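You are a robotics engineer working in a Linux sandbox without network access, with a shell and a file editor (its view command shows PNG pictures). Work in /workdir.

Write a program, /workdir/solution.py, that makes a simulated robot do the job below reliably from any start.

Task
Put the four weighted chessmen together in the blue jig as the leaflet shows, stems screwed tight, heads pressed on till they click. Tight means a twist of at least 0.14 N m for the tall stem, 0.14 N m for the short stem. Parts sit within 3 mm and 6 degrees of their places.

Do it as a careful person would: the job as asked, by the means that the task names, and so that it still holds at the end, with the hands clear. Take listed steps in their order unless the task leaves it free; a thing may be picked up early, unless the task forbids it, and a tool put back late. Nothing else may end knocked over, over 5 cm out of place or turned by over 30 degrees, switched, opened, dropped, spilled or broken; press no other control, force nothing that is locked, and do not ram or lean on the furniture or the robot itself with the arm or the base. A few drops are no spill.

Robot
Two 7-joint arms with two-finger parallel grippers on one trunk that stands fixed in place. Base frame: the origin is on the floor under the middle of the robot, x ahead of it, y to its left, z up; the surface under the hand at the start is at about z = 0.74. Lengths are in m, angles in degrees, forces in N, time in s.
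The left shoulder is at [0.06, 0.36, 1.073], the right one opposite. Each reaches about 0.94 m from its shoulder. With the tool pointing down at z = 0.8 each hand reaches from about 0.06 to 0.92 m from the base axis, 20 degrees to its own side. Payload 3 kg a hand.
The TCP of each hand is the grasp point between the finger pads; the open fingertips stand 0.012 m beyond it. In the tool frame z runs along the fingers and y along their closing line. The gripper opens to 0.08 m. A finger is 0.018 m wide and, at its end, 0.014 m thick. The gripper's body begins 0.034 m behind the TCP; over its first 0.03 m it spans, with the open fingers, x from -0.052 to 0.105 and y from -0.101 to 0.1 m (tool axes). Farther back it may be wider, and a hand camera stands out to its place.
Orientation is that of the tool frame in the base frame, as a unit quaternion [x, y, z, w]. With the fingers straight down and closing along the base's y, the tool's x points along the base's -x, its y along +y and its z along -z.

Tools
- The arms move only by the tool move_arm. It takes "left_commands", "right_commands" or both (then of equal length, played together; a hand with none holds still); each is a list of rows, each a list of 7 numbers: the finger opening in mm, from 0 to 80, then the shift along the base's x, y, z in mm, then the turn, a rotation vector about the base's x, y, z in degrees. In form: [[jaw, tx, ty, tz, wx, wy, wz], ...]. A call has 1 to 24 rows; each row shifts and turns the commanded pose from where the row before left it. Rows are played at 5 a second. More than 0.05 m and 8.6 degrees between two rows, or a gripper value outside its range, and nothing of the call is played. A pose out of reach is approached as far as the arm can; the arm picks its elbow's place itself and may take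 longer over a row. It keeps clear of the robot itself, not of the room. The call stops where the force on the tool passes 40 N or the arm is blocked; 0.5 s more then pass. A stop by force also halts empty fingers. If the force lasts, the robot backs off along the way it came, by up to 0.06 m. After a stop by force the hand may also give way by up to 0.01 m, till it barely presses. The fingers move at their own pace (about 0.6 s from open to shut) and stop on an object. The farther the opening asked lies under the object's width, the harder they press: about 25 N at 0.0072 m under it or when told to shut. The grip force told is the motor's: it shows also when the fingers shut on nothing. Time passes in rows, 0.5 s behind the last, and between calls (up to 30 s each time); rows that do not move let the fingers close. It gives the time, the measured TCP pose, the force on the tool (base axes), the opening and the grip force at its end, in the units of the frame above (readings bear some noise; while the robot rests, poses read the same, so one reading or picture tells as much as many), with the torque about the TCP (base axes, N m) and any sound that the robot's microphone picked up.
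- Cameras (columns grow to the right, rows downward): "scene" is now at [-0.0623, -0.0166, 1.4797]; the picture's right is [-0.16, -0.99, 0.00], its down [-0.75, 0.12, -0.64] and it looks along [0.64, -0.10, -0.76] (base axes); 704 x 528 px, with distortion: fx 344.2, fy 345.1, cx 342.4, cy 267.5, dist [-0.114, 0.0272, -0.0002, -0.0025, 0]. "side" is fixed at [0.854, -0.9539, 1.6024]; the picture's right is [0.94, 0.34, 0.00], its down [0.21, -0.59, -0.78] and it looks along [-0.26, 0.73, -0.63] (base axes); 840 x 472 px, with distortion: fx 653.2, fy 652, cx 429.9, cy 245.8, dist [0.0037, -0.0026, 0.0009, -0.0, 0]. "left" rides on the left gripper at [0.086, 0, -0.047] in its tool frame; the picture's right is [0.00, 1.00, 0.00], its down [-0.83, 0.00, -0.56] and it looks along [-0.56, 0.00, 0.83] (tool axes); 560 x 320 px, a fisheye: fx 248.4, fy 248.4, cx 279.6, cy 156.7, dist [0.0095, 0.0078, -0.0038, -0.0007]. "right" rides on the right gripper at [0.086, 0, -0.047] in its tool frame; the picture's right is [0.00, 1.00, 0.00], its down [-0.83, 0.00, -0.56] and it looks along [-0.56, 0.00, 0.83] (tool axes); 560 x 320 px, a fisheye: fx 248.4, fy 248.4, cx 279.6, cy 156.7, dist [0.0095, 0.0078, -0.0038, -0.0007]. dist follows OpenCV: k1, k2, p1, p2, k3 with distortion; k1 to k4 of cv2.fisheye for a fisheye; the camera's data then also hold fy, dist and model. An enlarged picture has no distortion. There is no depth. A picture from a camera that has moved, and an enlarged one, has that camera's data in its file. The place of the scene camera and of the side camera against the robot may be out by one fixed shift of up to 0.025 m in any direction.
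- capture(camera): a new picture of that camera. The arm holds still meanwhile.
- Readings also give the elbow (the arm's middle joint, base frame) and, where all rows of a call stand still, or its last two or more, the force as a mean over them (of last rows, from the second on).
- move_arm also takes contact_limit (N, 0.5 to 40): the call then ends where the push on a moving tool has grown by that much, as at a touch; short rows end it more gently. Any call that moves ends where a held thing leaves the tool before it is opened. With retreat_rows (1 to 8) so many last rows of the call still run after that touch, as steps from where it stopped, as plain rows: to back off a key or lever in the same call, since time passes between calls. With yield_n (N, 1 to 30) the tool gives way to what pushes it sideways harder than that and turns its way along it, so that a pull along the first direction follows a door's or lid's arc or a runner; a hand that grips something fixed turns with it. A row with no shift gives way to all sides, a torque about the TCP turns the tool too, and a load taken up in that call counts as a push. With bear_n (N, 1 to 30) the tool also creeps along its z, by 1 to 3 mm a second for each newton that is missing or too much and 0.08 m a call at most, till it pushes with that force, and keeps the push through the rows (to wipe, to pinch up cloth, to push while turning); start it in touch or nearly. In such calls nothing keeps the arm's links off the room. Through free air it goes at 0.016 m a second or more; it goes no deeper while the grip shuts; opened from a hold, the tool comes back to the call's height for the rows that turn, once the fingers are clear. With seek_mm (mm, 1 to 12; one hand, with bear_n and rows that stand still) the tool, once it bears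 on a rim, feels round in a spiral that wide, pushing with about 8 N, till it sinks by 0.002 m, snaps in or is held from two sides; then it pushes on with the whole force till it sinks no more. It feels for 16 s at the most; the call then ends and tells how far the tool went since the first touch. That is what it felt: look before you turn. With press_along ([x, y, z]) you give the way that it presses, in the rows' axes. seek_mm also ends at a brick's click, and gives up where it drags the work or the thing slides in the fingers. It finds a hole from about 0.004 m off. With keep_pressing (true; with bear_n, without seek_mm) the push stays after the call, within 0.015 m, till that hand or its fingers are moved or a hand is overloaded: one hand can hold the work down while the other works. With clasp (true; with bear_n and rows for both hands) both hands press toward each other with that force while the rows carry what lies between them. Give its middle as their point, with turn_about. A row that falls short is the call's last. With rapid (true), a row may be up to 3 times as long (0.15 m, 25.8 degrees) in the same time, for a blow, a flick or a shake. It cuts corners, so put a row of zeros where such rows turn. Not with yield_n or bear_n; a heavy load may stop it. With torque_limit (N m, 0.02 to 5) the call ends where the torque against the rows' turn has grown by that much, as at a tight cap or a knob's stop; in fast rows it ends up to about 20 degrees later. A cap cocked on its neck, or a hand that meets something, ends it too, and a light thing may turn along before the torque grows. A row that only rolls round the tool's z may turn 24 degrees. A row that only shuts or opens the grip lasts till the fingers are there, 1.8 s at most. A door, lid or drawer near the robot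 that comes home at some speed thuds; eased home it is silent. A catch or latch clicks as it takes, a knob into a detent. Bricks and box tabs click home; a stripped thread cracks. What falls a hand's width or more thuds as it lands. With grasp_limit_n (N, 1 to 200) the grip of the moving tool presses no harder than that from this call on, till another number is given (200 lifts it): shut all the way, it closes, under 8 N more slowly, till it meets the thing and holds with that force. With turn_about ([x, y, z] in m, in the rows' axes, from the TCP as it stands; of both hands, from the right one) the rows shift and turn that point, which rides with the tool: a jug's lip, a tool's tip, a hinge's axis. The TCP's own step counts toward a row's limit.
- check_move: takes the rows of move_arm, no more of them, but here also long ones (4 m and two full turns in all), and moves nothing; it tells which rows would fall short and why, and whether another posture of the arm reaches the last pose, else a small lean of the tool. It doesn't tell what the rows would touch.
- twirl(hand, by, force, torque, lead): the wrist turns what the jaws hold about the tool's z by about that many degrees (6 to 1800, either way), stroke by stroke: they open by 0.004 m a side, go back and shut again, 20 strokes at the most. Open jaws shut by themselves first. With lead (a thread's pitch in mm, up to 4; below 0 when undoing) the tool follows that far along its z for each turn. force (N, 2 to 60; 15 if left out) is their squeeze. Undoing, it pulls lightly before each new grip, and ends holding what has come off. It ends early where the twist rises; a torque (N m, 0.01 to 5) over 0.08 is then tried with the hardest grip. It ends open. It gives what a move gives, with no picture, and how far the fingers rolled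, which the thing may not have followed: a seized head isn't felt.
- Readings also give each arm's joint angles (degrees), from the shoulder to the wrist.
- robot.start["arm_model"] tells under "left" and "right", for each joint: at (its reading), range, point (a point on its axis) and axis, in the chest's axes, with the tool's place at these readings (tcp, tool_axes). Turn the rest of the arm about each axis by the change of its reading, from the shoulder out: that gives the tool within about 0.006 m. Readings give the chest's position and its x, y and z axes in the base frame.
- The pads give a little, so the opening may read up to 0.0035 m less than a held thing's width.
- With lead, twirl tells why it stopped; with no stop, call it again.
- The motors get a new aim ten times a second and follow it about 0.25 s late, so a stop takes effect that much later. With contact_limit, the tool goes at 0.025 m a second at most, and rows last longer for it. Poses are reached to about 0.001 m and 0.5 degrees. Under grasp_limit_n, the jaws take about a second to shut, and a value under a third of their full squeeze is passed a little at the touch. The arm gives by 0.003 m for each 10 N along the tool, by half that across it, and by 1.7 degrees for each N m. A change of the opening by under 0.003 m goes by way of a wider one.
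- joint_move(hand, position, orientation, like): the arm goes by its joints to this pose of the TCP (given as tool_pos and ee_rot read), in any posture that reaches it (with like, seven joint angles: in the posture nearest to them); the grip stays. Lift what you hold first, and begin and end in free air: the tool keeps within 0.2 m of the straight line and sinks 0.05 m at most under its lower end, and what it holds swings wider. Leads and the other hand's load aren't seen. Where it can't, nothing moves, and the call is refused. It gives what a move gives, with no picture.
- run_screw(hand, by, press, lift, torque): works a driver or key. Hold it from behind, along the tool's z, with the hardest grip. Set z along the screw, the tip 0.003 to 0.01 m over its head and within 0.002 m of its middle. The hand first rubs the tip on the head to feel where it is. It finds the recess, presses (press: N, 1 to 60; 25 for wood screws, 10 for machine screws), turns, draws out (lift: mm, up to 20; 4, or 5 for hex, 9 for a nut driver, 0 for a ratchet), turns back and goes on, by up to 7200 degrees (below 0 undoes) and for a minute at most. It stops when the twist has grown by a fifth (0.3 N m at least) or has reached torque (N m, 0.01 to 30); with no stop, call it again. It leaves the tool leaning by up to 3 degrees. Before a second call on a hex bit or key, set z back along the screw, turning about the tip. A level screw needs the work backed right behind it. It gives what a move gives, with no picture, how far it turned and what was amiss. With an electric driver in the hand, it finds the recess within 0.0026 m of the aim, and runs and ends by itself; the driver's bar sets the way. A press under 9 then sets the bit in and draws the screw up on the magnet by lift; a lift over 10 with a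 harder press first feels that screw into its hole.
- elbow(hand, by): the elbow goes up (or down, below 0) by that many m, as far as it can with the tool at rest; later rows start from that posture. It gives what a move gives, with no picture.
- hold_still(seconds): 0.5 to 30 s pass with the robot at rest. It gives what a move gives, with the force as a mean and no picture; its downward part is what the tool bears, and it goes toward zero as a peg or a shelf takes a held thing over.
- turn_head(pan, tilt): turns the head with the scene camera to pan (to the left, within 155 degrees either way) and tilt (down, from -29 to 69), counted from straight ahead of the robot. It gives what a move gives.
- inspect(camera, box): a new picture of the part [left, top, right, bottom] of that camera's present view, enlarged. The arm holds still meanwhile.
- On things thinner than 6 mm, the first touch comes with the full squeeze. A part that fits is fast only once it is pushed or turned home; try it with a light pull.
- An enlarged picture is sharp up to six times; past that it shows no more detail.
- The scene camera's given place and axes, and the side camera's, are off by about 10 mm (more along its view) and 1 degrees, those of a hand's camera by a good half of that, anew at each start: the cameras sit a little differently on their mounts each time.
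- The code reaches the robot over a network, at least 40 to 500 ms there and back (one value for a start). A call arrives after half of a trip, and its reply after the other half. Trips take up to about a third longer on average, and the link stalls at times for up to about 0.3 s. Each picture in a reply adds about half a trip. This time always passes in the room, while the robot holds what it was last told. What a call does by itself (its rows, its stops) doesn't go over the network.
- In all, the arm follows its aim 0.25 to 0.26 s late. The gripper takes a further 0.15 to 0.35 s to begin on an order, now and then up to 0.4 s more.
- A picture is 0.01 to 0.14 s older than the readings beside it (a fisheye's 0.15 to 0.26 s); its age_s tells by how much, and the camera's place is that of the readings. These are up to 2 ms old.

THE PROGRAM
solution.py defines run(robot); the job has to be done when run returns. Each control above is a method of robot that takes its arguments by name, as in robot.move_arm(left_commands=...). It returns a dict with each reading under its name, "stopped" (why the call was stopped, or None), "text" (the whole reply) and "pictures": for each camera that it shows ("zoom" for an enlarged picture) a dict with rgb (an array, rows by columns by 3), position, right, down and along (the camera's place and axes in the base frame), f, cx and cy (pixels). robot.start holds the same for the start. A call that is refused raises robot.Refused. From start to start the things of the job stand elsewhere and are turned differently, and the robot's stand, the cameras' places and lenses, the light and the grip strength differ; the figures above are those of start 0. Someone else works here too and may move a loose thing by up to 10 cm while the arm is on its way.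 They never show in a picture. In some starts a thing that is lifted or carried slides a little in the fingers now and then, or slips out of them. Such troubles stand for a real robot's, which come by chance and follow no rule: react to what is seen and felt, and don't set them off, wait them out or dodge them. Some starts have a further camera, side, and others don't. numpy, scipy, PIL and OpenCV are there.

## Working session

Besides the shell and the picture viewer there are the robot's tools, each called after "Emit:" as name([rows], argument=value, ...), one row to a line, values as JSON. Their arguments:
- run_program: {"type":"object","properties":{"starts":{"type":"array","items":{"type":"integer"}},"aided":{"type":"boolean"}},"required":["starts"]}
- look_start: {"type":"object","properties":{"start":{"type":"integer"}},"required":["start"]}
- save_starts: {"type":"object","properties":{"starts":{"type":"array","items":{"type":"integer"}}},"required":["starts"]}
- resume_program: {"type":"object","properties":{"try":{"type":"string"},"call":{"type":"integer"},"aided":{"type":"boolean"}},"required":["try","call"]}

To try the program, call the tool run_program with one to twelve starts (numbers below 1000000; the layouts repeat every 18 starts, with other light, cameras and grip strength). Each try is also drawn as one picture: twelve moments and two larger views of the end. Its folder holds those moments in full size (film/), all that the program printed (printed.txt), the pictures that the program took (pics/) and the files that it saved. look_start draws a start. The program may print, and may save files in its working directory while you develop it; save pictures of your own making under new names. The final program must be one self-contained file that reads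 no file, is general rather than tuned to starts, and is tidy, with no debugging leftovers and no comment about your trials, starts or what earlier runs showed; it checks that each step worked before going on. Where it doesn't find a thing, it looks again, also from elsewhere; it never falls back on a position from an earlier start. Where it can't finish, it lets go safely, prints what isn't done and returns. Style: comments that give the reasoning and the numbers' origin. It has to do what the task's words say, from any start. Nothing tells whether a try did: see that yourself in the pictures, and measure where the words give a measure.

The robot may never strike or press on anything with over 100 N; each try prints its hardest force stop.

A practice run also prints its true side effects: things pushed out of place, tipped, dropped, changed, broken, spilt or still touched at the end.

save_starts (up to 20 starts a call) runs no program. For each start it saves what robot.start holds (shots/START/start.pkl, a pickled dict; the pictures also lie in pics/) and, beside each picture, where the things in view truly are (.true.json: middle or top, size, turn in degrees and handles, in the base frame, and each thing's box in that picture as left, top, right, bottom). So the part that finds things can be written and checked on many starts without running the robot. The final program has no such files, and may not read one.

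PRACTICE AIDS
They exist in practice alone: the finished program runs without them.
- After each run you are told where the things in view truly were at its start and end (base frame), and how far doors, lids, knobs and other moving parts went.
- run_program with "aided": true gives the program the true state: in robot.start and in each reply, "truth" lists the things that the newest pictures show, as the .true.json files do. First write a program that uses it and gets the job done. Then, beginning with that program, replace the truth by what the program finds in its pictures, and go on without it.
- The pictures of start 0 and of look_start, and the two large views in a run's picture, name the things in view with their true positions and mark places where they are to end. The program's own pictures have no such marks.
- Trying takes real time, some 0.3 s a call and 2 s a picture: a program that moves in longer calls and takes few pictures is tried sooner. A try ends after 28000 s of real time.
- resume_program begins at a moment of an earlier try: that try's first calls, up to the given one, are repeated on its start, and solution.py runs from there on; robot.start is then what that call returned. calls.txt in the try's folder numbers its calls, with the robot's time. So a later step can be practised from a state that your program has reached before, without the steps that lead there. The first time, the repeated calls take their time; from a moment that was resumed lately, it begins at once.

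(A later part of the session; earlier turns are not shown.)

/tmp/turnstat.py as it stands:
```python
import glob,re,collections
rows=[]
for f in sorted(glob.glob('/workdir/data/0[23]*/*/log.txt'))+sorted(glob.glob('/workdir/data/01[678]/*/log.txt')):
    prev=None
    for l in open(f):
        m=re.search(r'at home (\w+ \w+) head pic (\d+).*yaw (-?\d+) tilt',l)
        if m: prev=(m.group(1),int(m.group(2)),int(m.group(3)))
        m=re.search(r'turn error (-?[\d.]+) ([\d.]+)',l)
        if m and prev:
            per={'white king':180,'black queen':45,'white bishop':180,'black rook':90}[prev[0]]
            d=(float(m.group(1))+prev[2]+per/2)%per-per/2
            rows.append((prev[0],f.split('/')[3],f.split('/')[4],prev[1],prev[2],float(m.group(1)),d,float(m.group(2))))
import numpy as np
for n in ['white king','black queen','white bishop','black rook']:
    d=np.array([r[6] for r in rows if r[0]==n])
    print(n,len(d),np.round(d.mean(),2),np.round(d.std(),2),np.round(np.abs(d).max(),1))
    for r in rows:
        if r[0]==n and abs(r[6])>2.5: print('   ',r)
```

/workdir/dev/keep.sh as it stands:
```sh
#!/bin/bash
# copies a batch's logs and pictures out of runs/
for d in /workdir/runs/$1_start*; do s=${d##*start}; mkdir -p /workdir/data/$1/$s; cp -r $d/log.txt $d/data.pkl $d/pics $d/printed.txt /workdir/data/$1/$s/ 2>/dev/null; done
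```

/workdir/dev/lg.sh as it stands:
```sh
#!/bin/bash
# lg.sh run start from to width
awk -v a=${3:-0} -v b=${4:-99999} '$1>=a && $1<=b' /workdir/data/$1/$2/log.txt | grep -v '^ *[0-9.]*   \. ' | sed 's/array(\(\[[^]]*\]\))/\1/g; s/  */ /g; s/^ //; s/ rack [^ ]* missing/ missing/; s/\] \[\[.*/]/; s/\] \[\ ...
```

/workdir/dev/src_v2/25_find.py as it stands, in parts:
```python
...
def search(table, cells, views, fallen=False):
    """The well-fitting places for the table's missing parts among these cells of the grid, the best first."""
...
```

Emit:
run_program(starts=[1014,1012,246,220,112,207,230,226], aided=true)

```text
start 1014: the program ran to its end; ended at 1557 s after 896 calls; force stops 0; side effects: none; picture: runs/033_start1014/film.png
truly, at the start (base frame, m): large foot middle [0.482, 0.405, 0.757], turned 141.0 degrees; large steel weight middle [0.738, 0.201, 0.745], turned -113.0 degrees; large foot middle [0.598, 0.323, 0.757], turned -133.0 degrees; large steel weight middle [0.468, 0.202, 0.745], turned 154.0 degrees; small foot middle [0.692, 0.379, 0.757], turned -111.0 degrees; small steel weight middle [0.765, 0.455, 0.745], turned -51.0 degrees; small foot middle [0.832, 0.456, 0.757], turned 10.0 degrees; small steel weight middle [0.522, 0.153, 0.745], turned -57.0 degrees; tall stem middle [0.496, 0.006, 0.78], turned -2.0 degrees; king head middle [0.5, -0.227, 0.763], turned -138.0 degrees; tall stem middle [0.712, -0.205, 0.78], turned 177.0 degrees; queen head middle [0.581, 0.172, 0.756], turned 162.0 degrees; short stem middle [0.507, -0.283, 0.77], turned -87.0 degrees; bishop head middle [0.707, 0.103, 0.756], turned -89.0 degrees; short stem middle [0.708, -0.104, 0.77], turned 167.0 degrees; rook head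 middle [0.56, -0.148, 0.754], turned 82.0 degrees
truly, at the end (base frame, m): large foot middle [0.644, 0.164, 0.765], turned 149.0 degrees; large steel weight middle [0.644, 0.088, 0.767], turned -115.0 degrees; large foot middle [0.644, 0.088, 0.765], turned -152.0 degrees; large steel weight middle [0.644, 0.164, 0.767], turned 152.0 degrees; small foot middle [0.644, 0.012, 0.765], turned -92.0 degrees; small steel weight middle [0.644, 0.012, 0.767], turned -54.0 degrees; small foot middle [0.644, -0.064, 0.765], turned 30.0 degrees; small steel weight middle [0.644, -0.065, 0.767], turned -57.0 degrees; tall stem middle [0.644, 0.164, 0.802], turned -57.0 degrees; king head middle [0.644, 0.164, 0.857], turned -90.0 degrees; tall stem middle [0.644, 0.088, 0.802], turned 121.0 degrees; queen head middle [0.644, 0.088, 0.85], turned 179.0 degrees; short stem middle [0.644, 0.012, 0.792], turned -144.0 degrees; bishop head middle [0.644, 0.012, 0.83], turned -90.0 degrees; short stem middle [0.644, -0.064, 0.792], turned 113.0 degrees; rook head middle [0.644, -0.064, 0.828], turned 91.0 degrees
All four chessmen stand finished in the jig. The stems took a twist of (N m): rook 0.29, bishop 0.25, queen 0.27, king 0.24.

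start 1012: the program ran to its end; ended at 1828 s after 1106 calls; force stops 0; side effects: none; picture: runs/033_start1012/film.png
truly, at the start (base frame, m): large foot middle [0.839, 0.216, 0.757], turned 165.0 degrees; large steel weight middle [0.5, -0.002, 0.745], turned 37.0 degrees; large foot middle [0.616, 0.198, 0.757], turned 39.0 degrees; large steel weight middle [0.515, 0.283, 0.745], turned 33.0 degrees; small foot middle [0.536, 0.118, 0.757], turned -99.0 degrees; small steel weight middle [0.453, 0.224, 0.745], turned -135.0 degrees; small foot middle [0.473, -0.136, 0.757], turned -39.0 degrees; small steel weight middle [0.754, 0.244, 0.745], turned -75.0 degrees; tall stem middle [0.474, -0.254, 0.78], turned 172.0 degrees; king head middle [0.556, -0.309, 0.763], turned 157.0 degrees; tall stem middle [0.838, -0.354, 0.78], turned -96.0 degrees; queen head middle [0.794, 0.043, 0.756], turned -65.0 degrees; short stem middle [0.417, -0.201, 0.77], turned 101.0 degrees; bishop head middle [0.44, -0.072, 0.756], turned 167.0 degrees; short stem middle [0.615, -0.422, 0.77], turned 21.0 degrees; rook head middle [0.721, 0.169, 0.754], turned 121.0 degrees
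truly, at the end (base frame, m): large foot middle [0.594, 0.014, 0.765], turned 150.0 degrees; large steel weight middle [0.594, -0.062, 0.767], turned 34.0 degrees; large foot middle [0.594, -0.062, 0.765], turned 28.0 degrees; large steel weight middle [0.594, 0.014, 0.767], turned 32.0 degrees; small foot middle [0.594, -0.138, 0.765], turned -88.0 degrees; small steel weight middle [0.594, -0.214, 0.767], turned -134.0 degrees; small foot middle [0.594, -0.214, 0.765], turned -90.0 degrees; small steel weight middle [0.594, -0.138, 0.767], turned -74.0 degrees; tall stem middle [0.594, 0.014, 0.802], turned 119.0 degrees; king head middle [0.594, 0.014, 0.857], turned 90.0 degrees; tall stem middle [0.594, -0.062, 0.802], turned -146.0 degrees; queen head middle [0.594, -0.062, 0.85], turned -47.0 degrees; short stem middle [0.594, -0.138, 0.792], turned 22.0 degrees; bishop head middle [0.594, -0.138, 0.83], turned -90.0 degrees; short stem middle [0.594, -0.214, 0.792], turned -44.0 degrees; rook head middle [0.594, -0.214, 0.828], turned 90.0 degrees
Trying again: the black rook head is not where it was seen.
All four chessmen stand finished in the jig. The stems took a twist of (N m): rook 0.27, bishop 0.28, queen 0.28, king 0.26.

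start 246: the program ran to its end; ended at 1987 s after 1156 calls; force stops 0; side effects: none; picture: runs/033_start246/film.png
truly, at the start (base frame, m): large foot middle [0.757, 0.441, 0.757], turned -46.0 degrees; large steel weight middle [0.674, 0.415, 0.745], turned 63.0 degrees; large foot middle [0.671, 0.289, 0.757], turned 87.0 degrees; large steel weight middle [0.58, 0.151, 0.745], turned 72.0 degrees; small foot middle [0.557, 0.284, 0.757], turned 119.0 degrees; small steel weight middle [0.735, 0.351, 0.745], turned -98.0 degrees; small foot middle [0.792, 0.289, 0.757], turned 110.0 degrees; small steel weight middle [0.868, 0.289, 0.745], turned -79.0 degrees; tall stem middle [0.586, -0.184, 0.78], turned -55.0 degrees; king head middle [0.767, -0.041, 0.763], turned -31.0 degrees; tall stem middle [0.928, -0.229, 0.78], turned 94.0 degrees; queen head middle [0.766, -0.207, 0.756], turned -139.0 degrees; short stem middle [0.782, -0.125, 0.77], turned -129.0 degrees; bishop head middle [0.531, 0.204, 0.756], turned 14.0 degrees; short stem middle [0.798, -0.422, 0.77], turned 89.0 degrees; rook head middle [0.859, 0.108, 0.762], turned 126.0 degrees
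truly, at the end (base frame, m): large foot middle [0.694, 0.165, 0.765], turned -31.0 degrees; large foot middle [0.694, 0.089, 0.765], turned 90.0 degrees; large steel weight middle [0.694, 0.089, 0.767], turned 71.0 degrees; small foot middle [0.694, 0.012, 0.765], turned 88.0 degrees; small steel weight middle [0.694, 0.012, 0.767], turned -98.0 degrees; small foot middle [0.694, -0.064, 0.765], turned 90.0 degrees; small steel weight middle [0.694, -0.064, 0.767], turned -79.0 degrees; tall stem middle [0.694, 0.165, 0.802], turned -109.0 degrees; king head middle [0.694, 0.165, 0.857], turned -90.0 degrees; tall stem middle [0.694, 0.089, 0.802], turned 40.0 degrees; queen head middle [0.694, 0.088, 0.85], turned -134.0 degrees; short stem middle [0.694, 0.012, 0.792], turned 175.0 degrees; bishop head middle [0.694, 0.013, 0.83], turned -91.0 degrees; short stem middle [0.694, -0.064, 0.792], turned 36.0 degrees; rook head middle [0.694, -0.064, 0.828], turned 0.0 degrees
Trying again: the left hand was stopped: stopped in row 13 (left hand): the held thing left the tool; the commanded pose is now the measured one.
All four chessmen stand finished in the jig. The stems took a twist of (N m): rook 0.25, bishop 0.22, queen 0.23, king 0.28.

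start 220: the program ran to its end; ended at 2058 s after 1433 calls; force stops 1, the hardest at 40 N; side effects: none; picture: runs/033_start220/film.png
truly, at the start (base frame, m): large foot middle [0.839, 0.216, 0.757], turned 165.0 degrees; large steel weight middle [0.5, -0.002, 0.745], turned 37.0 degrees; large foot middle [0.616, 0.198, 0.757], turned 39.0 degrees; large steel weight middle [0.515, 0.283, 0.745], turned 33.0 degrees; small foot middle [0.536, 0.118, 0.757], turned -99.0 degrees; small steel weight middle [0.453, 0.224, 0.745], turned -135.0 degrees; small foot middle [0.473, -0.136, 0.757], turned -39.0 degrees; small steel weight middle [0.754, 0.244, 0.745], turned -75.0 degrees; tall stem middle [0.474, -0.254, 0.78], turned 172.0 degrees; king head middle [0.556, -0.309, 0.763], turned 157.0 degrees; tall stem middle [0.838, -0.354, 0.78], turned -96.0 degrees; queen head middle [0.794, 0.043, 0.756], turned -65.0 degrees; short stem middle [0.417, -0.201, 0.77], turned 101.0 degrees; bishop head middle [0.44, -0.072, 0.756], turned 167.0 degrees; short stem middle [0.615, -0.422, 0.77], turned 21.0 degrees; rook head middle [0.721, 0.169, 0.754], turned 121.0 degrees
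truly, at the end (base frame, m): large foot middle [0.594, 0.014, 0.765], turned 149.0 degrees; large steel weight middle [0.594, -0.062, 0.767], turned 35.0 degrees; large foot middle [0.594, -0.062, 0.765], turned 29.0 degrees; small foot middle [0.594, -0.138, 0.765], turned -88.0 degrees; small steel weight middle [0.594, -0.214, 0.767], turned -136.0 degrees; small foot middle [0.594, -0.214, 0.765], turned -90.0 degrees; small steel weight middle [0.594, -0.138, 0.767], turned -73.0 degrees; tall stem middle [0.594, 0.014, 0.802], turned 118.0 degrees; king head middle [0.594, 0.014, 0.857], turned 88.0 degrees; tall stem middle [0.594, -0.062, 0.802], turned -152.0 degrees; queen head middle [0.594, -0.062, 0.85], turned -44.0 degrees; short stem middle [0.594, -0.138, 0.792], turned 49.0 degrees; bishop head middle [0.594, -0.138, 0.83], turned -87.0 degrees; short stem middle [0.594, -0.214, 0.792], turned -32.0 degrees; rook head middle [0.594, -0.214, 0.828], turned 90.0 degrees
Trying again: the fingers did not find the black large foot.
Trying again: the left hand was stopped: stopped in row 2 (left hand): the force on the tool changed by as much as was asked; the commanded pose now lies on the row's line, as far along as the tool got.
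Trying again: the right hand was stopped: stopped in row 10 (right hand): the held thing left the tool; the commanded pose is now the measured one.
Trying again: there is no room to put the black rook head down.
All four chessmen stand finished in the jig. The stems took a twist of (N m): rook 0.23, bishop 0.23, queen 0.27, king 0.28.

start 112: the program ran to its end; ended at 1871 s after 1097 calls; force stops 0; side effects: none; picture: runs/033_start112/film.png
truly, at the start (base frame, m): large foot middle [0.839, 0.216, 0.757], turned 165.0 degrees; large steel weight middle [0.5, -0.002, 0.745], turned 37.0 degrees; large foot middle [0.616, 0.198, 0.757], turned 39.0 degrees; large steel weight middle [0.514, 0.283, 0.745], turned 33.0 degrees; small foot middle [0.536, 0.119, 0.757], turned -99.0 degrees; small steel weight middle [0.453, 0.224, 0.745], turned -135.0 degrees; small foot middle [0.473, -0.136, 0.757], turned -39.0 degrees; small steel weight middle [0.754, 0.244, 0.745], turned -75.0 degrees; tall stem middle [0.474, -0.253, 0.78], turned 173.0 degrees; king head middle [0.556, -0.308, 0.763], turned 157.0 degrees; tall stem middle [0.838, -0.353, 0.78], turned -96.0 degrees; queen head middle [0.794, 0.043, 0.756], turned -65.0 degrees; short stem middle [0.417, -0.201, 0.77], turned 101.0 degrees; bishop head middle [0.44, -0.071, 0.756], turned 167.0 degrees; short stem middle [0.615, -0.421, 0.77], turned 21.0 degrees; rook head middle [0.721, 0.169, 0.754], turned 121.0 degrees
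truly, at the end (base frame, m): large foot middle [0.594, 0.014, 0.765], turned 148.0 degrees; large steel weight middle [0.594, -0.062, 0.767], turned 35.0 degrees; large foot middle [0.594, -0.062, 0.765], turned 28.0 degrees; large steel weight middle [0.594, 0.015, 0.767], turned 31.0 degrees; small foot middle [0.594, -0.138, 0.765], turned -88.0 degrees; small steel weight middle [0.595, -0.214, 0.767], turned -136.0 degrees; small foot middle [0.594, -0.214, 0.765], turned 29.0 degrees; small steel weight middle [0.594, -0.138, 0.767], turned -73.0 degrees; tall stem middle [0.594, 0.014, 0.802], turned 116.0 degrees; king head middle [0.594, 0.014, 0.857], turned 89.0 degrees; tall stem middle [0.594, -0.062, 0.802], turned -151.0 degrees; queen head middle [0.594, -0.062, 0.85], turned -46.0 degrees; short stem middle [0.594, -0.138, 0.792], turned 50.0 degrees; bishop head middle [0.594, -0.138, 0.83], turned -91.0 degrees; short stem middle [0.594, -0.214, 0.792], turned -34.0 degrees; rook head middle [0.594, -0.214, 0.828], turned 90.0 degrees
Trying again: the fingers did not find the black small foot.
All four chessmen stand finished in the jig. The stems took a twist of (N m): rook 0.24, bishop 0.24, queen 0.24, king 0.26.

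start 207: the program ran to its end; ended at 1499 s after 967 calls; force stops 0; side effects: none; picture: runs/033_start207/film.png
truly, at the start (base frame, m): large foot middle [0.811, 0.27, 0.757], turned 135.0 degrees; large steel weight middle [0.583, 0.223, 0.745], turned 142.0 degrees; large foot middle [0.401, 0.008, 0.757], turned 41.0 degrees; large steel weight middle [0.578, 0.165, 0.745], turned 160.0 degrees; small foot middle [0.67, 0.39, 0.757], turned 106.0 degrees; small steel weight middle [0.388, 0.198, 0.745], turned 21.0 degrees; small foot middle [0.462, 0.26, 0.757], turned 19.0 degrees; small steel weight middle [0.693, 0.171, 0.745], turned -169.0 degrees; tall stem middle [0.691, -0.228, 0.78], turned 86.0 degrees; king head middle [0.748, 0.149, 0.763], turned -48.0 degrees; tall stem middle [0.643, -0.29, 0.78], turned 64.0 degrees; queen head middle [0.431, -0.181, 0.756], turned 78.0 degrees; short stem middle [0.765, -0.122, 0.77], turned 71.0 degrees; bishop head middle [0.515, -0.072, 0.756], turned -6.0 degrees; short stem middle [0.658, -0.349, 0.77], turned -170.0 degrees; rook head middle [0.66, 0.001, 0.754], turned 175.0 degrees
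truly, at the end (base frame, m): large foot middle [0.594, 0.064, 0.765], turned 148.0 degrees; large steel weight middle [0.594, 0.064, 0.767], turned 140.0 degrees; large foot middle [0.594, -0.012, 0.765], turned 29.0 degrees; large steel weight middle [0.595, -0.012, 0.767], turned 160.0 degrees; small foot middle [0.594, -0.088, 0.765], turned 88.0 degrees; small steel weight middle [0.594, -0.088, 0.767], turned 20.0 degrees; small foot middle [0.594, -0.164, 0.765], turned 29.0 degrees; small steel weight middle [0.594, -0.164, 0.767], turned -170.0 degrees; tall stem middle [0.594, 0.064, 0.802], turned 30.0 degrees; king head middle [0.594, 0.064, 0.857], turned -91.0 degrees; tall stem middle [0.594, -0.012, 0.802], turned 8.0 degrees; queen head middle [0.594, -0.012, 0.85], turned 91.0 degrees; short stem middle [0.594, -0.088, 0.792], turned 106.0 degrees; bishop head middle [0.594, -0.088, 0.83], turned -88.0 degrees; short stem middle [0.594, -0.164, 0.792], turned 135.0 degrees; rook head middle [0.594, -0.164, 0.828], turned 91.0 degrees
Trying again: the left hand was stopped: stopped in row 8 (left hand): the held thing left the tool; the commanded pose is now the measured one.
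All four chessmen stand finished in the jig. The stems took a twist of (N m): rook 0.25, bishop 0.20, queen 0.25, king 0.25.

start 230: the program ran to its end; ended at 1694 s after 1016 calls; force stops 0; side effects: none; picture: runs/033_start230/film.png
truly, at the start (base frame, m): large foot middle [0.423, 0.296, 0.757], turned -168.0 degrees; large steel weight middle [0.769, 0.085, 0.745], turned 26.0 degrees; large foot middle [0.427, 0.171, 0.757], turned -14.0 degrees; large steel weight middle [0.689, 0.121, 0.745], turned 53.0 degrees; small foot middle [0.759, 0.278, 0.757], turned 168.0 degrees; small steel weight middle [0.661, 0.279, 0.745], turned -5.0 degrees; small foot middle [0.582, 0.223, 0.757], turned 123.0 degrees; small steel weight middle [0.533, -0.115, 0.745], turned 49.0 degrees; tall stem middle [0.365, -0.431, 0.78], turned -48.0 degrees; king head middle [0.506, 0.115, 0.763], turned 163.0 degrees; tall stem middle [0.553, -0.273, 0.78], turned 26.0 degrees; queen head middle [0.668, -0.312, 0.756], turned -113.0 degrees; short stem middle [0.439, -0.116, 0.77], turned 128.0 degrees; bishop head middle [0.719, 0.169, 0.756], turned -84.0 degrees; short stem middle [0.477, -0.195, 0.77], turned -175.0 degrees; rook head middle [0.745, -0.241, 0.754], turned -135.0 degrees
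truly, at the end (base frame, m): large foot middle [0.594, 0.064, 0.765], turned -151.0 degrees; large steel weight middle [0.594, 0.064, 0.767], turned 24.0 degrees; large foot middle [0.594, -0.011, 0.765], turned -30.0 degrees; large steel weight middle [0.594, -0.012, 0.767], turned 53.0 degrees; small foot middle [0.594, -0.088, 0.765], turned 148.0 degrees; small steel weight middle [0.594, -0.088, 0.767], turned -7.0 degrees; small foot middle [0.594, -0.163, 0.765], turned 150.0 degrees; small steel weight middle [0.594, -0.163, 0.767], turned -12.0 degrees; tall stem middle [0.594, 0.065, 0.802], turned -102.0 degrees; king head middle [0.594, 0.064, 0.857], turned 90.0 degrees; tall stem middle [0.594, -0.011, 0.802], turned -28.0 degrees; queen head middle [0.594, -0.011, 0.85], turned -134.0 degrees; short stem middle [0.594, -0.088, 0.792], turned 73.0 degrees; bishop head middle [0.594, -0.088, 0.83], turned -90.0 degrees; short stem middle [0.594, -0.163, 0.792], turned 131.0 degrees; rook head middle [0.594, -0.164, 0.828], turned -91.0 degrees
Trying again: the white king head is no longer where it was.
All four chessmen stand finished in the jig. The stems took a twist of (N m): rook 0.37, bishop 0.28, queen 0.40, king 0.40.

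start 226: the program ran to its end; ended at 1826 s after 1218 calls; force stops 0; side effects: none; picture: runs/033_start226/film.png
truly, at the start (base frame, m): large foot middle [0.674, 0.4, 0.757], turned -173.0 degrees; large steel weight middle [0.345, 0.344, 0.745], turned 153.0 degrees; large foot middle [0.76, 0.524, 0.757], turned -153.0 degrees; large steel weight middle [0.786, 0.066, 0.745], turned 16.0 degrees; small foot middle [0.464, 0.156, 0.757], turned -41.0 degrees; small steel weight middle [0.561, 0.372, 0.745], turned -124.0 degrees; small foot middle [0.803, 0.339, 0.757], turned 110.0 degrees; small steel weight middle [0.672, 0.203, 0.745], turned -22.0 degrees; tall stem middle [0.686, -0.168, 0.78], turned 121.0 degrees; king head middle [0.601, -0.056, 0.771], turned 8.0 degrees; tall stem middle [0.454, -0.243, 0.78], turned 55.0 degrees; queen head middle [0.691, 0.258, 0.756], turned -92.0 degrees; short stem middle [0.757, -0.264, 0.77], turned 164.0 degrees; bishop head middle [0.736, 0.304, 0.756], turned -109.0 degrees; short stem middle [0.522, -0.144, 0.77], turned -110.0 degrees; rook head middle [0.706, 0.216, 0.754], turned -69.0 degrees
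truly, at the end (base frame, m): large foot middle [0.594, 0.164, 0.765], turned -152.0 degrees; large steel weight middle [0.594, 0.164, 0.767], turned 152.0 degrees; large foot middle [0.594, 0.088, 0.765], turned 149.0 degrees; large steel weight middle [0.594, 0.088, 0.767], turned 0.0 degrees; small foot middle [0.594, 0.012, 0.765], turned -28.0 degrees; small steel weight middle [0.594, 0.012, 0.767], turned -122.0 degrees; small foot middle [0.594, -0.064, 0.765], turned 89.0 degrees; small steel weight middle [0.594, -0.064, 0.767], turned -24.0 degrees; tall stem middle [0.594, 0.164, 0.802], turned 66.0 degrees; king head middle [0.594, 0.164, 0.857], turned -90.0 degrees; tall stem middle [0.594, 0.088, 0.802], turned -2.0 degrees; queen head middle [0.594, 0.088, 0.85], turned -90.0 degrees; short stem middle [0.594, 0.012, 0.792], turned 127.0 degrees; bishop head middle [0.594, 0.012, 0.83], turned -89.0 degrees; short stem middle [0.594, -0.064, 0.792], turned -165.0 degrees; rook head middle [0.594, -0.064, 0.828], turned -90.0 degrees
Trying again: the black rook head is no longer where it was.
All four chessmen stand finished in the jig. The stems took a twist of (N m): rook 0.33, bishop 0.34, queen 0.37, king 0.23.
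```

```bash
cd /workdir && dev/keep.sh 033; sed -i "s#glob.glob('/workdir/data/0\[23\]\*/\*/log.txt'))+sorted(glob.glob('/workdir/data/01\[678\]/\*/log.txt'))#glob.glob('/workdir/data/033/*/log.txt'))#" /tmp/turnstat.py && python3 /tmp/turnstat.py; for s in 246 220; do echo == $s; grep -E "at home steel" data/033/$s/log.txt | cut -c1-170; done; grep -n TROUBLE data/033/220/log.txt | cut -c1-200
```

```text
white king 9 -0.9 0.73 2.1
black queen 10 -1.52 0.71 3.1
    ('black queen', '033', '1014', 156, -1, -2.08, -3.0799999999999983, 0.79)
white bishop 17 0.52 1.06 2.9
    ('white bishop', '033', '220', 259, 178, 4.91, 2.909999999999968, 0.57)
    ('white bishop', '033', '220', 261, -177, -0.09, 2.9099999999999966, 0.55)
black rook 8 -0.01 0.48 1.0
== 246
 482.4 at home steel small weight pic 75 score 1.0 moved [0.5 0.2 0.5] [-0.  0. -0.] true-found [ 0.1 -0.1 -1.5] yaw -169 tilt 0
 523.4 at home steel small weight pic 82 score 0.78 moved [-0.3  0.   0. ] [-0. -0.  0.] true-found [-0.1  0.1 -1. ] yaw 173 tilt 0
 580.5 at home steel large weight pic 89 score 1.0 moved [ 0.2 -0.1  0.4] [0. 0. 0.] true-found [ 0.5  0.2 -1.4] yaw -19 tilt 0
 630.0 at home steel large weight pic 96 score 0.79 moved [-0.5 -0.5 -0.1] [-0.  0. -0.] true-found [ 0.3  0.6 -0.9] yaw -28 tilt 0
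== 220
 546.0 at home steel small weight pic 102 score 0.94 moved [-0.6  0.3  0.1] [-0. -0.  0.] true-found [ 1.3 -0.3 -1. ] yaw 134 tilt 0
 598.1 at home steel small weight pic 109 score 0.61 moved [ 1.  -0.2  1.6] [0. 0. 0.] true-found [ 0.7  0.1 -2.5] yaw -165 tilt 0
 652.7 at home steel large weight pic 116 score 0.99 moved [-0.5  0.4  0.3] [ 0. -0.  0.] true-found [ 0.  -0.4 -1.1] yaw -53 tilt 0
 688.5 at home steel large weight pic 123 score 0.69 moved [-0.1  0.6  1.2] [ 0.  -0.1 -0. ] true-found [ 0.4  0.3 -2.1] yaw -57 tilt 0
159: 252.2 TROUBLE ('queen', 0) the fingers did not find the black large foot
880:1452.1 TROUBLE ('rook', 3) the left hand was stopped: stopped in row 2 (left hand): the force on the tool changed by as much as was asked; the commanded pose now lies on the row's line, as far alo
958:1571.3 TROUBLE ('rook', 3) the right hand was stopped: stopped in row 10 (right hand): the held thing left the tool; the commanded pose is now the measured one
1022:1683.7 TROUBLE ('rook', 3) there is no room to put the black rook head down
```

```bash
cd /workdir && dev/lg.sh 033 220 1380 1830 190 | head -70; sed -n 868,884p data/033/220/log.txt | cut -c1-230; grep -h -i "force" data/033/220/log.txt | grep -v "changed by" | cut -c1-260 | head
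```

```text
1391.4 locate black rook head pic 154 score 0.72 moved [ 0.6 -0.9 -0. ] [0. 0. 0.7] true-found [-0.1 0.6 -0.9] yaw 1 tilt 0
1405.6 gripped black rook head width 26.0 opening 24.8
1413.8 in hand black rook head pic 156 score 0.17 moved [0. 0. 0.] [0. 0. 0.] true-found [ 0.1 11.7 -10.3] yaw -2 tilt 0
1422.5 touched at 3.6 [0. 0.4]
1439.7 sought to 4.0 [ 0.5 -1.4]
1440.7 in hand black rook head pic 158 score 0.17 moved [0. 0. 0.] [0. 0. 0.] true-found [ -0.6 11.5 -10.7] yaw -2 tilt 1
1444.3 in hand black rook head pic 160 score 0.19 moved [0. 0. 0.] [0. 0. 0.] true-found [ -0.7 12.2 -10.5] yaw -2 tilt 1
1452.1 TROUBLE ('rook', 3) the left hand was stopped: stopped in row 2 (left hand): the force on the tool changed by as much as was asked; the commanded pose now lies on the row's line, as f
1457.6 in hand black rook head pic 162 score 0.2 moved [0. 0. 0.] [0. 0. 0.] true-found [ -6.2 8.5 -11.1] yaw -2 tilt 0
1483.2 at home black rook head pic 164 score 0.16 moved [-0.1 -0.1 -1.9] [-0. 0. 0.] true-found [-167.1 9.1 -73. ] yaw 28 tilt 0
1487.8 at home black rook head pic 166 score 0.23 moved [-0.4 0.1 6.5] [-0. -0. 0.] true-found [-166.9 8.9 -81.3] yaw 28 tilt 0
1492.3 at home black rook head pic 168 score 0.2 moved [ 0.3 0. -2.5] [-0. -0. -0.] true-found [-167.6 8.9 -72.4] yaw 28 tilt 0
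1541.9 stock 4 weakest [] missing []
1541.9 move black rook head [ 425.6 -205.4 740.9] right [ 425.6 -205.4 759.9 58.2 0. ] None tilt 0.05 cost 5.01 to [ 593.3 -213.9 814.9] 0.0
1554.2 locate black rook head pic 190 score 0.76 moved [-0.6 1.6 -0. ] [ 0. -0. 0.7] true-found [ 1. -1.1 -0.9] yaw -1 tilt 0
1567.4 gripped black rook head width 26.0 opening 25.2
1571.3 TROUBLE ('rook', 3) the right hand was stopped: stopped in row 10 (right hand): the held thing left the tool; the commanded pose is now the measured one
1623.7 stock 3 weakest [] missing [('rook head', 'black')]
1645.1 examined [ 489.5 -170.6] pic 215 3 black rook head [ 489.2 -170.2 754.1] tilt 92 score 0.63 true-found [ 0.8 0.2 -1.1] tilt 90
1645.1 stock 4 weakest ['black rook head [ 495. -183. 755.] 92 0.63'] missing []
1645.1 move black rook head [ 495.2 -182.9 754.7] right [ 487.4 -166.5 757.8 115.3 -46. ] None tilt 92.45 cost 676.0 to [ 432. -192. 740.9] 0.0
1663.3 locate black rook head pic 218 score 0.86 moved [-0.8 0.7 -0.3] [0.6 1.5 1. ] true-found [ 1.6 -0.5 -0.8] yaw 0 tilt 90
1678.3 gripped black rook head width 25.93 opening 24.5
1683.7 in hand black rook head pic 220 score 0.54 moved [1.4 0.4 0.2] [-0. -5.8 0. ] true-found [-0.4 1. -0.9] yaw 6 tilt 18
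1683.7 TROUBLE ('rook', 3) there is no room to put the black rook head down
1743.5 stock 4 weakest [] missing []
1743.5 move black rook head [ 437.6 -203.8 740.9] right [ 437.6 -203.8 759.9 86.6 0. ] None tilt 0.04 cost 0.0 to [ 593.3 -213.9 814.9] 0.0
1756.0 locate black rook head pic 242 score 0.77 moved [-1.4 1.4 -0. ] [-0. -0. -2.2] true-found [ 1.8 -0.7 -0.9] yaw 1 tilt 0
1770.3 gripped black rook head width 26.0 opening 25.1
1775.4 in hand black rook head pic 244 score 0.5 moved [0. 0. 0.] [0. 0. 0.] true-found [-0.6 -1.4 -0.6] yaw 0 tilt 1
1786.8 touched at 0.3 [ 0.2 -0.4]
1789.3 pressed to -0.6 True
1794.8 at home black rook head pic 246 score 0.72 moved [-0.2 0.6 0.1] [-0.1 -0.1 -0. ] true-found [ 1. -0.6 -1. ] yaw 0 tilt 0
1798.1 at home black rook head pic 248 score 0.76 moved [-0.1 0.6 0.2] [-0. -0. 0.] true-found [ 0.9 -0.6 -1.1] yaw 0 tilt 0
1798.1 turn error -0.09 0.73
1798.1 move white bishop head [440.1 -71.8 740.9] right [440.1 -71.8 760.9 105. 0. ] None tilt 0.06 cost 0.0 to [ 593.4 -137.9 814.9] 0.0
1807.9 locate white bishop head pic 251 score 0.71 moved [-1.6 1.8 -0. ] [0. 0. 0.] true-found [ 1.5 -2.1 -0.9] yaw 167 tilt 0
1814.8 gripped white bishop head width 20.4 opening 19.2
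1820.5 in hand white bishop head pic 253 score 0.32 moved [0. 0. 0.] [0. 0. 0.] true-found [ 0.6 -2.2 -0.8] yaw -178 tilt 1
1443.2   . l [ 593.4 -214.   854.3  -90.2   -0.1] F [-0.9  0.5 -0.2] Tz 0.01 o 24.0 q [ 19.  56. -36.] 
1444.3   . l [ 593.4 -213.9  853.9  -90.2   -0.1] F [ 0.9  0.4 -0.2] Tz 0.02 o 24.0 q [ 19.  56. -36.] 
1444.3 in hand black rook head pic 160 score 0.19 moved [0. 0. 0.] [0. 0. 0.] true-found [ -0.7  12.2 -10.5] yaw -2 tilt 1
1445.4   . l [ 593.5 -213.8  852.7  -90.2   -0.1] F [-0.2  0.5 -0.3] Tz 0.01 o 24.0 q [ 19.  56. -36.] 
1446.1   . l [ 593.5 -214.   853.9  -90.2   -0.1] F [-0.6  0.  -0.3] Tz -0.01 o 24.0 q [ 19.  56. -36.] 
1446.9   . l [ 592.6 -212.8  853.8  -90.2   -0.1] F [ 0.  -0.3 -0.4] Tz -0.03 o 24.0 q [ 19.  56. -36.] 
1447.7   . l [ 592.5 -212.8  854.8  -90.2   -0.1] F [0.4 0.3 0.7] Tz -0.01 o 24.0 q [ 19.  56. -36.] 
1448.5   . l [ 592.6 -212.9  853.7  -90.2   -0.1] F [ 0.  -0.6 -0.4] Tz 0.03 o 24.0 q [ 19.  56. -36.] 
1449.2   . l [ 593.4 -214.5  854.4  -90.2   -0.1] F [ 0.2  0.6 -0.7] Tz 0.0 o 24.0 q [ 19.  55. -36.] 
1450.1   . l [ 592.5 -214.6  853.9  -90.2   -0.1] F [-0.5 -0.2  0.4] Tz -0.02 o 24.0 q [ 19.  56. -36.] 
1450.8   . l [ 592.4 -214.5  853.7  -90.1   -0.1] F [-0.2 -0.2 -0.1] Tz 0.01 o 24.0 q [ 19.  56. -36.] 
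1452.1   . l [ 592.7 -214.9  852.1  -90.2   -0.1] F [ 0.2 -1.1  0.6] Tz -0.01 o 24.0 q [ 19.  56. -36.] ["stopped in row 2 (left hand): the force on the tool changed by as much as was asked; the commanded pose now lies on the row'
1452.1 TROUBLE ('rook', 3) the left hand was stopped: stopped in row 2 (left hand): the force on the tool changed by as much as was asked; the commanded pose now lies on the row's line, as far along as the tool got
1453.2   . l [ 592.7 -214.9  852.1  -90.2   -0.1] F [-0.2  0.6  0.9] Tz -0.02 o 24.0 q [ 19.  55. -36.] 
1456.5   . l [ 433.8 -212.4  778.5  -60.3    0.2] F [-0.4 -0.1  0.4] Tz 0.01 o 24.0 q [14. 93.  6.] 
1457.6   . l [ 433.6 -213.5  778.2  -59.8    0. ] F [ 0.9  0.8 -1. ] Tz -0.03 o 24.0 q [14. 93.  6.] 
1457.6 in hand black rook head pic 162 score 0.2 moved [0. 0. 0.] [0. 0. 0.] true-found [ -6.2   8.5 -11.1] yaw -2 tilt 0
 351.2   . r [594.6 -61.4 773.   90.    0.1] F [-0.3  1.1  0.2] Tz -0.03 o 45.1 q [ 33. 110. -35.] ['stopped in row 2 (right hand): the force on the tool passed its limit at 40 N (the readings are from after the stop); the commanded pose is now the me']
```

View /workdir/runs/033_start220/film.png

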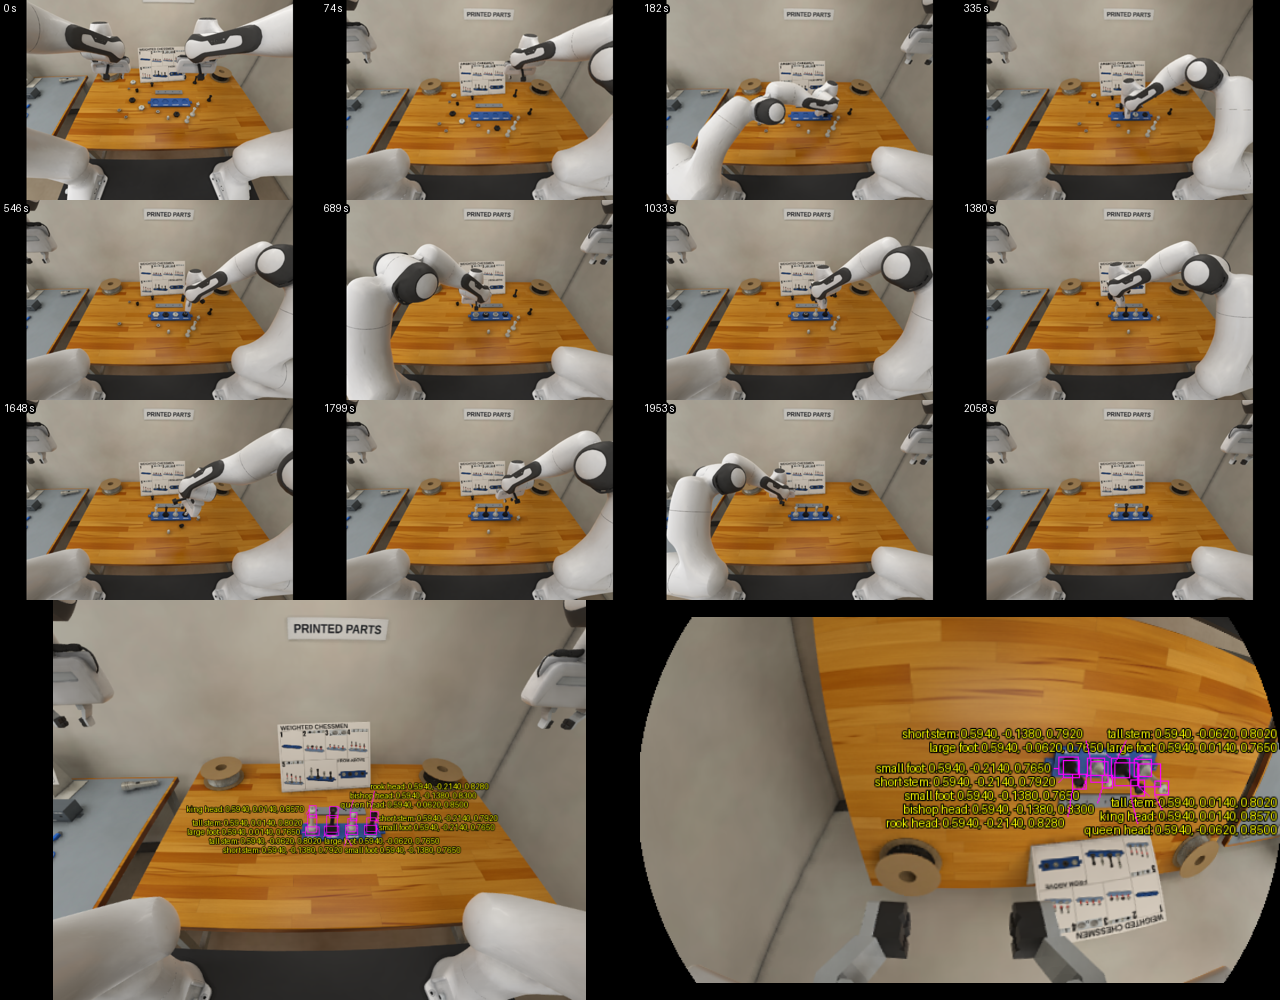

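```bash
cd /workdir && grep -n "'in hand'" -B36 -A22 dev/src/50_job.py | cut -c1-130; sed -n '/^ 33[0-9]\.\|^ 34[0-9]\.\|^ 35[0-9]\.\|^ 36[0-9]\./p' data/033/220/log.txt | cut -c1-150 | tail -32
```

```text
165-        note('gripped', str(part), 'width', grip.width, 'opening', hand.opening)  # DEV
166-        # The pads give by up to 3.5, and a hexagon taken by its corners may settle on its flats.
167-        if not max(3, min(grip.width, part.kind.grip_width) - 5) < hand.opening < grip.width + 3:
168-            hand.set_jaw(grip.opening)
169-            raise Trouble(f'the fingers did not find the {part}')
170-
171-    def grasp(self, part, grip):
172-        self.close_on(part, grip)
173-        self.table.loose.remove(part)
174-        hand = grip.hand
175-        hand.held = part.in_frame(hand.at, hand.axes)
176-        if not grip.hold:
177-            # Closing, the fingers have squared the part and pushed it into their middle.
178-            band = hand.held.place(UP * part.kind.band) * [1, 0, 1]
179-            axis = hand.held.axes[:, 2]
180-            axes = swing(axis, axis * [1, 0, 1]) @ hand.held.axes
181-            hand.held = part.moved(band - axes[:, 2] * part.kind.band, axes)
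182-        hand.grip, hand.shut_to, hand.heard_snap = grip, hand.opening, False
183-
184-    def look_in_hand(self, hand):
185-        """Whether the part has moved in the fingers; if so, its pose there is corrected.
186-
187-        Its weight makes it slide down or swing about the pads; one picture can't tell a swing under 5 degrees.
188-        After a slide of 7 a foot or a weight would have left the pads."""
189-        expected = hand.part()
190-        view = hand.look(expected)[1]
191-        hand.check_grip()
192-        believed = expected
193-        score = fit(expected, [view], [0.5, 0.2, 0.5, 0.3, 0.3, 0.3], (1, 1), hand.axes, greys=True).score
194-        for swung, margin in ((0, 0.08), (5, 0.15)):
195-            fits = [fit(expected.moved(expected.at - UP * slid), [view], [0.05, 0.2, 3, 0.1, swung + 0.1, 0.1],
196-                        (4, 2, 1, 1), hand.axes, greys=True, pivot=hand.at + 3 * hand.axes[:, 2]) for slid in (0, 5)]
197-            for found in best_first(fits):
198-                if (found.score > max(score + margin, 0.5) and length(found.centre - expected.centre) < 7.5
199-                        and length(turn_between(expected.axes, found.axes)) >= swung):
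200-                    believed, score = found, found.score
201:        dev_fit('in hand', expected, Thing(believed.kind, believed.tone, believed.at, believed.axes, score), view, hand)  # DE
202-        hand.held = believed.in_frame(hand.at, hand.axes)
203-        return believed is not expected
204-
205-    def carry(self, hand, target, at_home):
206-        """Carries the held part to just above the target; returns the pose that puts it there."""
207-        room = Room(self.table)
208-        for first_look in (True, False):
209-            hand.grip.held = hand.held
210-            # The grip may have come out 2 lower than planned; that is within the hand's margins.
211-            pose = best_placing(room, hand.grip, target.moved(target.at + 2 * UP), at_home)[1]
212-            if pose is None:
213-                raise Trouble(f'there is no room to put the {target} down')
214-            pose[2] -= 2
215-            hand.travel(room, pose)
216-            hand.check_grip()
217-            if not (first_look and self.look_in_hand(hand)):
218-                return pose
219-
220-    def set_down(self, hand, target):
221-        pose, opening = self.carry(hand, target, False), hand.grip.opening
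222-        hand.settle(np.r_[pose[:2], hand.at[2], pose[3:]])
223-        hand.touch_down(hand.at[2] - pose[2] + min(2.5, -Room(self.table).lift_needed(hand, pose, opening, 0)))
 341.2   . r [593.2 -61.4 782.4  90.   -0. ] F [ 1.4  0.1 -0.3] Tz -0.02 o 45.1 q [ 33. 110. -36.] 
 341.9   . r [593.2 -62.4 783.2  90.   -0. ] F [ 0.3  0.3 -0.9] Tz 0.02 o 45.1 q [ 33. 110. -36.] 
 342.7   . r [593.1 -61.3 783.1  90.   -0. ] F [ 0.2 -0.4 -0.3] Tz 0.02 o 45.1 q [ 33. 110. -36.] 
 343.5   . r [593.4 -62.3 779.1  90.   -0. ] F [ 1.1 -0.5 -1.6] Tz -0.01 o 45.1 q [ 34. 110. -36.] 
 344.2   . r [593.1 -62.3 778.8  90.   -0. ] F [ 0.9 -0.8  0.1] Tz 0.04 o 45.1 q [ 34. 110. -36.] 
 345.0   . r [593.1 -62.4 777.7  90.   -0. ] F [0.9 0.8 0. ] Tz 0.03 o 45.1 q [ 34. 110. -36.] 
 345.8   . r [593.1 -61.4 777.6  90.   -0. ] F [0.6 0.4 0.2] Tz 0.02 o 45.1 q [ 34. 110. -35.] 
 346.6   . r [594.2 -61.5 777.6  90.   -0. ] F [-0.1  0.1  1.1] Tz -0.01 o 45.1 q [ 34. 110. -36.] 
 347.3   . r [593.9 -62.  778.2  90.   -0. ] F [ 0.1  0.7 -0.3] Tz 0.04 o 45.1 q [ 34. 110. -36.] 
 348.1   . r [593.7 -62.  777.9  90.   -0. ] F [-0.1  0.3  0.1] Tz -0.01 o 45.1 q [ 34. 110. -36.] 
 350.1   . r [593.3 -62.1 773.3  90.   -0. ] F [ 0.8  0.6 -0.3] Tz 0.04 o 45.1 q [ 33. 110. -35.] ["stopped in row 7 (right hand): the force on the to
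 350.1 touched at 4.52 [-0.  -0.4]
 351.2   . r [594.6 -61.4 773.   90.    0.1] F [-0.3  1.1  0.2] Tz -0.03 o 45.1 q [ 33. 110. -35.] ['stopped in row 2 (right hand): the force on the t
 351.2 sought to 4.22 [1.4 0.3]
 352.3   . r [594.7 -61.3 773.1  90.    0.1] F [-0.1 -0.2 -0.3] Tz 0.0 o 45.1 q [ 33. 110. -35.] 
 352.3 in hand black large foot pic 79 score 0.49 moved [0. 0. 0.] [0. 0. 0.] true-found [ 0.3 -1.3 -1.1] yaw 0 tilt 1
 354.1   . r [594.9 -61.4 785.1  90.    0.2] F [ 0.7 -0.3  0.2] Tz -0.01 o 45.1 q [ 34. 110. -36.] 
 354.9   . r [593.2 -61.2 783.1  90.   -0.5] F [ 0.1 -0.1 -0.1] Tz -0.01 o 45.1 q [ 34. 110. -36.] 
 355.9   . r [593.1 -61.  783.   90.   -0.5] F [ 0.7 -0.2 -1.1] Tz -0.02 o 45.1 q [ 34. 110. -36.] 
 355.9 in hand black large foot pic 81 score 0.4 moved [0. 0. 0.] [0. 0. 0.] true-found [-0.2 -1.3 -1.1] yaw 0 tilt 0
 357.0   . r [593.1 -61.  783.   90.   -0.5] F [ 0.  -0.1 -0.9] Tz 0.01 o 45.1 q [ 34. 110. -36.] 
 357.8   . r [593.9 -61.2 783.8  90.   -0.5] F [-0.6 -1.4 -0.1] Tz -0.03 o 45.1 q [ 34. 110. -36.] 
 358.5   . r [593.8 -61.9 782.3  90.   -0.5] F [0.8 0.  0. ] Tz 0.04 o 45.1 q [ 34. 110. -36.] 
 359.3   . r [592.5 -61.8 783.4  90.   -0.5] F [ 0.1 -1.3 -1.2] Tz 0.0 o 45.1 q [ 34. 110. -36.] 
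 360.1   . r [593.6 -61.  783.2  90.   -0.5] F [ 0.   0.  -0.7] Tz 0.01 o 45.1 q [ 34. 110. -36.] 
 360.8   . r [593.7 -61.1 783.3  90.   -0.5] F [ 0.1  0.1 -0.5] Tz 0.01 o 45.1 q [ 34. 110. -36.] 
 361.6   . r [593.8 -61.  778.5  90.   -0.5] F [ 0.4 -0.1 -1.3] Tz 0.02 o 45.1 q [ 33. 110. -36.] 
 362.4   . r [593.9 -61.  778.7  90.   -0.5] F [-0.3  0.6 -0.4] Tz 0.02 o 45.1 q [ 33. 110. -36.] 
 363.1   . r [593.9 -62.1 777.6  90.   -0.5] F [ 0.4 -0.6 -0.3] Tz 0.01 o 45.1 q [ 33. 110. -36.] 
 363.9   . r [593.6 -61.1 778.7  90.   -0.5] F [-0.5 -1.2 -0.6] Tz -0.02 o 45.1 q [ 33. 110. -36.] 
 365.9   . r [593.5 -61.3 773.   90.   -0.5] F [ 0.4  1.2 -0.8] Tz -0.02 o 45.1 q [ 33. 109. -35.] ["stopped in row 7 (right hand): the force on the t
 365.9 touched at 4.22 [ 0.1 -0.1]
```

```bash
cd /workdir && cat > /tmp/ih.py <<'E'
import glob,re,numpy as np
n=0
for f in sorted(glob.glob('/workdir/data/0[23]*/*/log.txt')):
    for l in open(f):
        m=re.search(r'in hand (.*) pic (\d+) score ([\d.]+) moved \[(.*?)\].*true-found \[(.*?)\] yaw (-?\d+) tilt (\d+)',l)
        if m:
            n+=1; e=np.array(m.group(5).split(),float); mv=np.array(m.group(4).split(),float)
            if np.linalg.norm(e)>4.5 or np.linalg.norm(mv)>4: print(f.split('/')[3:5],m.group(1),m.group(2),'score',m.group(3),'moved',mv,'err',e,'tilt',m.group(7))
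print(n)
E
python3 /tmp/ih.py | cut -c1-160 | head -60
```

```text
['026', '207'] white tall stem 147 score 0.71 moved [-0.1 -0.4  6. ] err [-0.3  0.1  0.2] tilt 0
['027', '213'] black rook head 274 score 0.52 moved [-3.5 -0.3  2.5] err [0.3 0.3 4.1] tilt 20
['027', '226'] black tall stem 184 score 0.76 moved [0.  0.6 5.8] err [ 0.6 -0.4  0.5] tilt 0
['028', '242'] black tall stem 145 score 0.56 moved [-0.7  0.5  5.9] err [-0.  -0.4  0.3] tilt 2
['032', '1017'] black tall stem 134 score 0.51 moved [-0.   0.6  5.1] err [ 0.   0.5 -1.4] tilt 0
['032', '1018'] steel large weight 127 score 0.09 moved [0. 0. 0.] err [ 0.2  0.4 -5. ] tilt 0
['033', '1012'] black tall stem 116 score 0.73 moved [0.  0.9 6.2] err [ 0.6 -0.9 -0.3] tilt 0
['033', '220'] black rook head 156 score 0.17 moved [0. 0. 0.] err [  0.1  11.7 -10.3] tilt 0
['033', '220'] black rook head 158 score 0.17 moved [0. 0. 0.] err [ -0.6  11.5 -10.7] tilt 1
['033', '220'] black rook head 160 score 0.19 moved [0. 0. 0.] err [ -0.7  12.2 -10.5] tilt 1
['033', '220'] black rook head 162 score 0.2 moved [0. 0. 0.] err [ -6.2   8.5 -11.1] tilt 0
['033', '226'] black tall stem 191 score 0.74 moved [-0.   0.7  5.7] err [ 0.3  0.3 -0.2] tilt 1
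872
```

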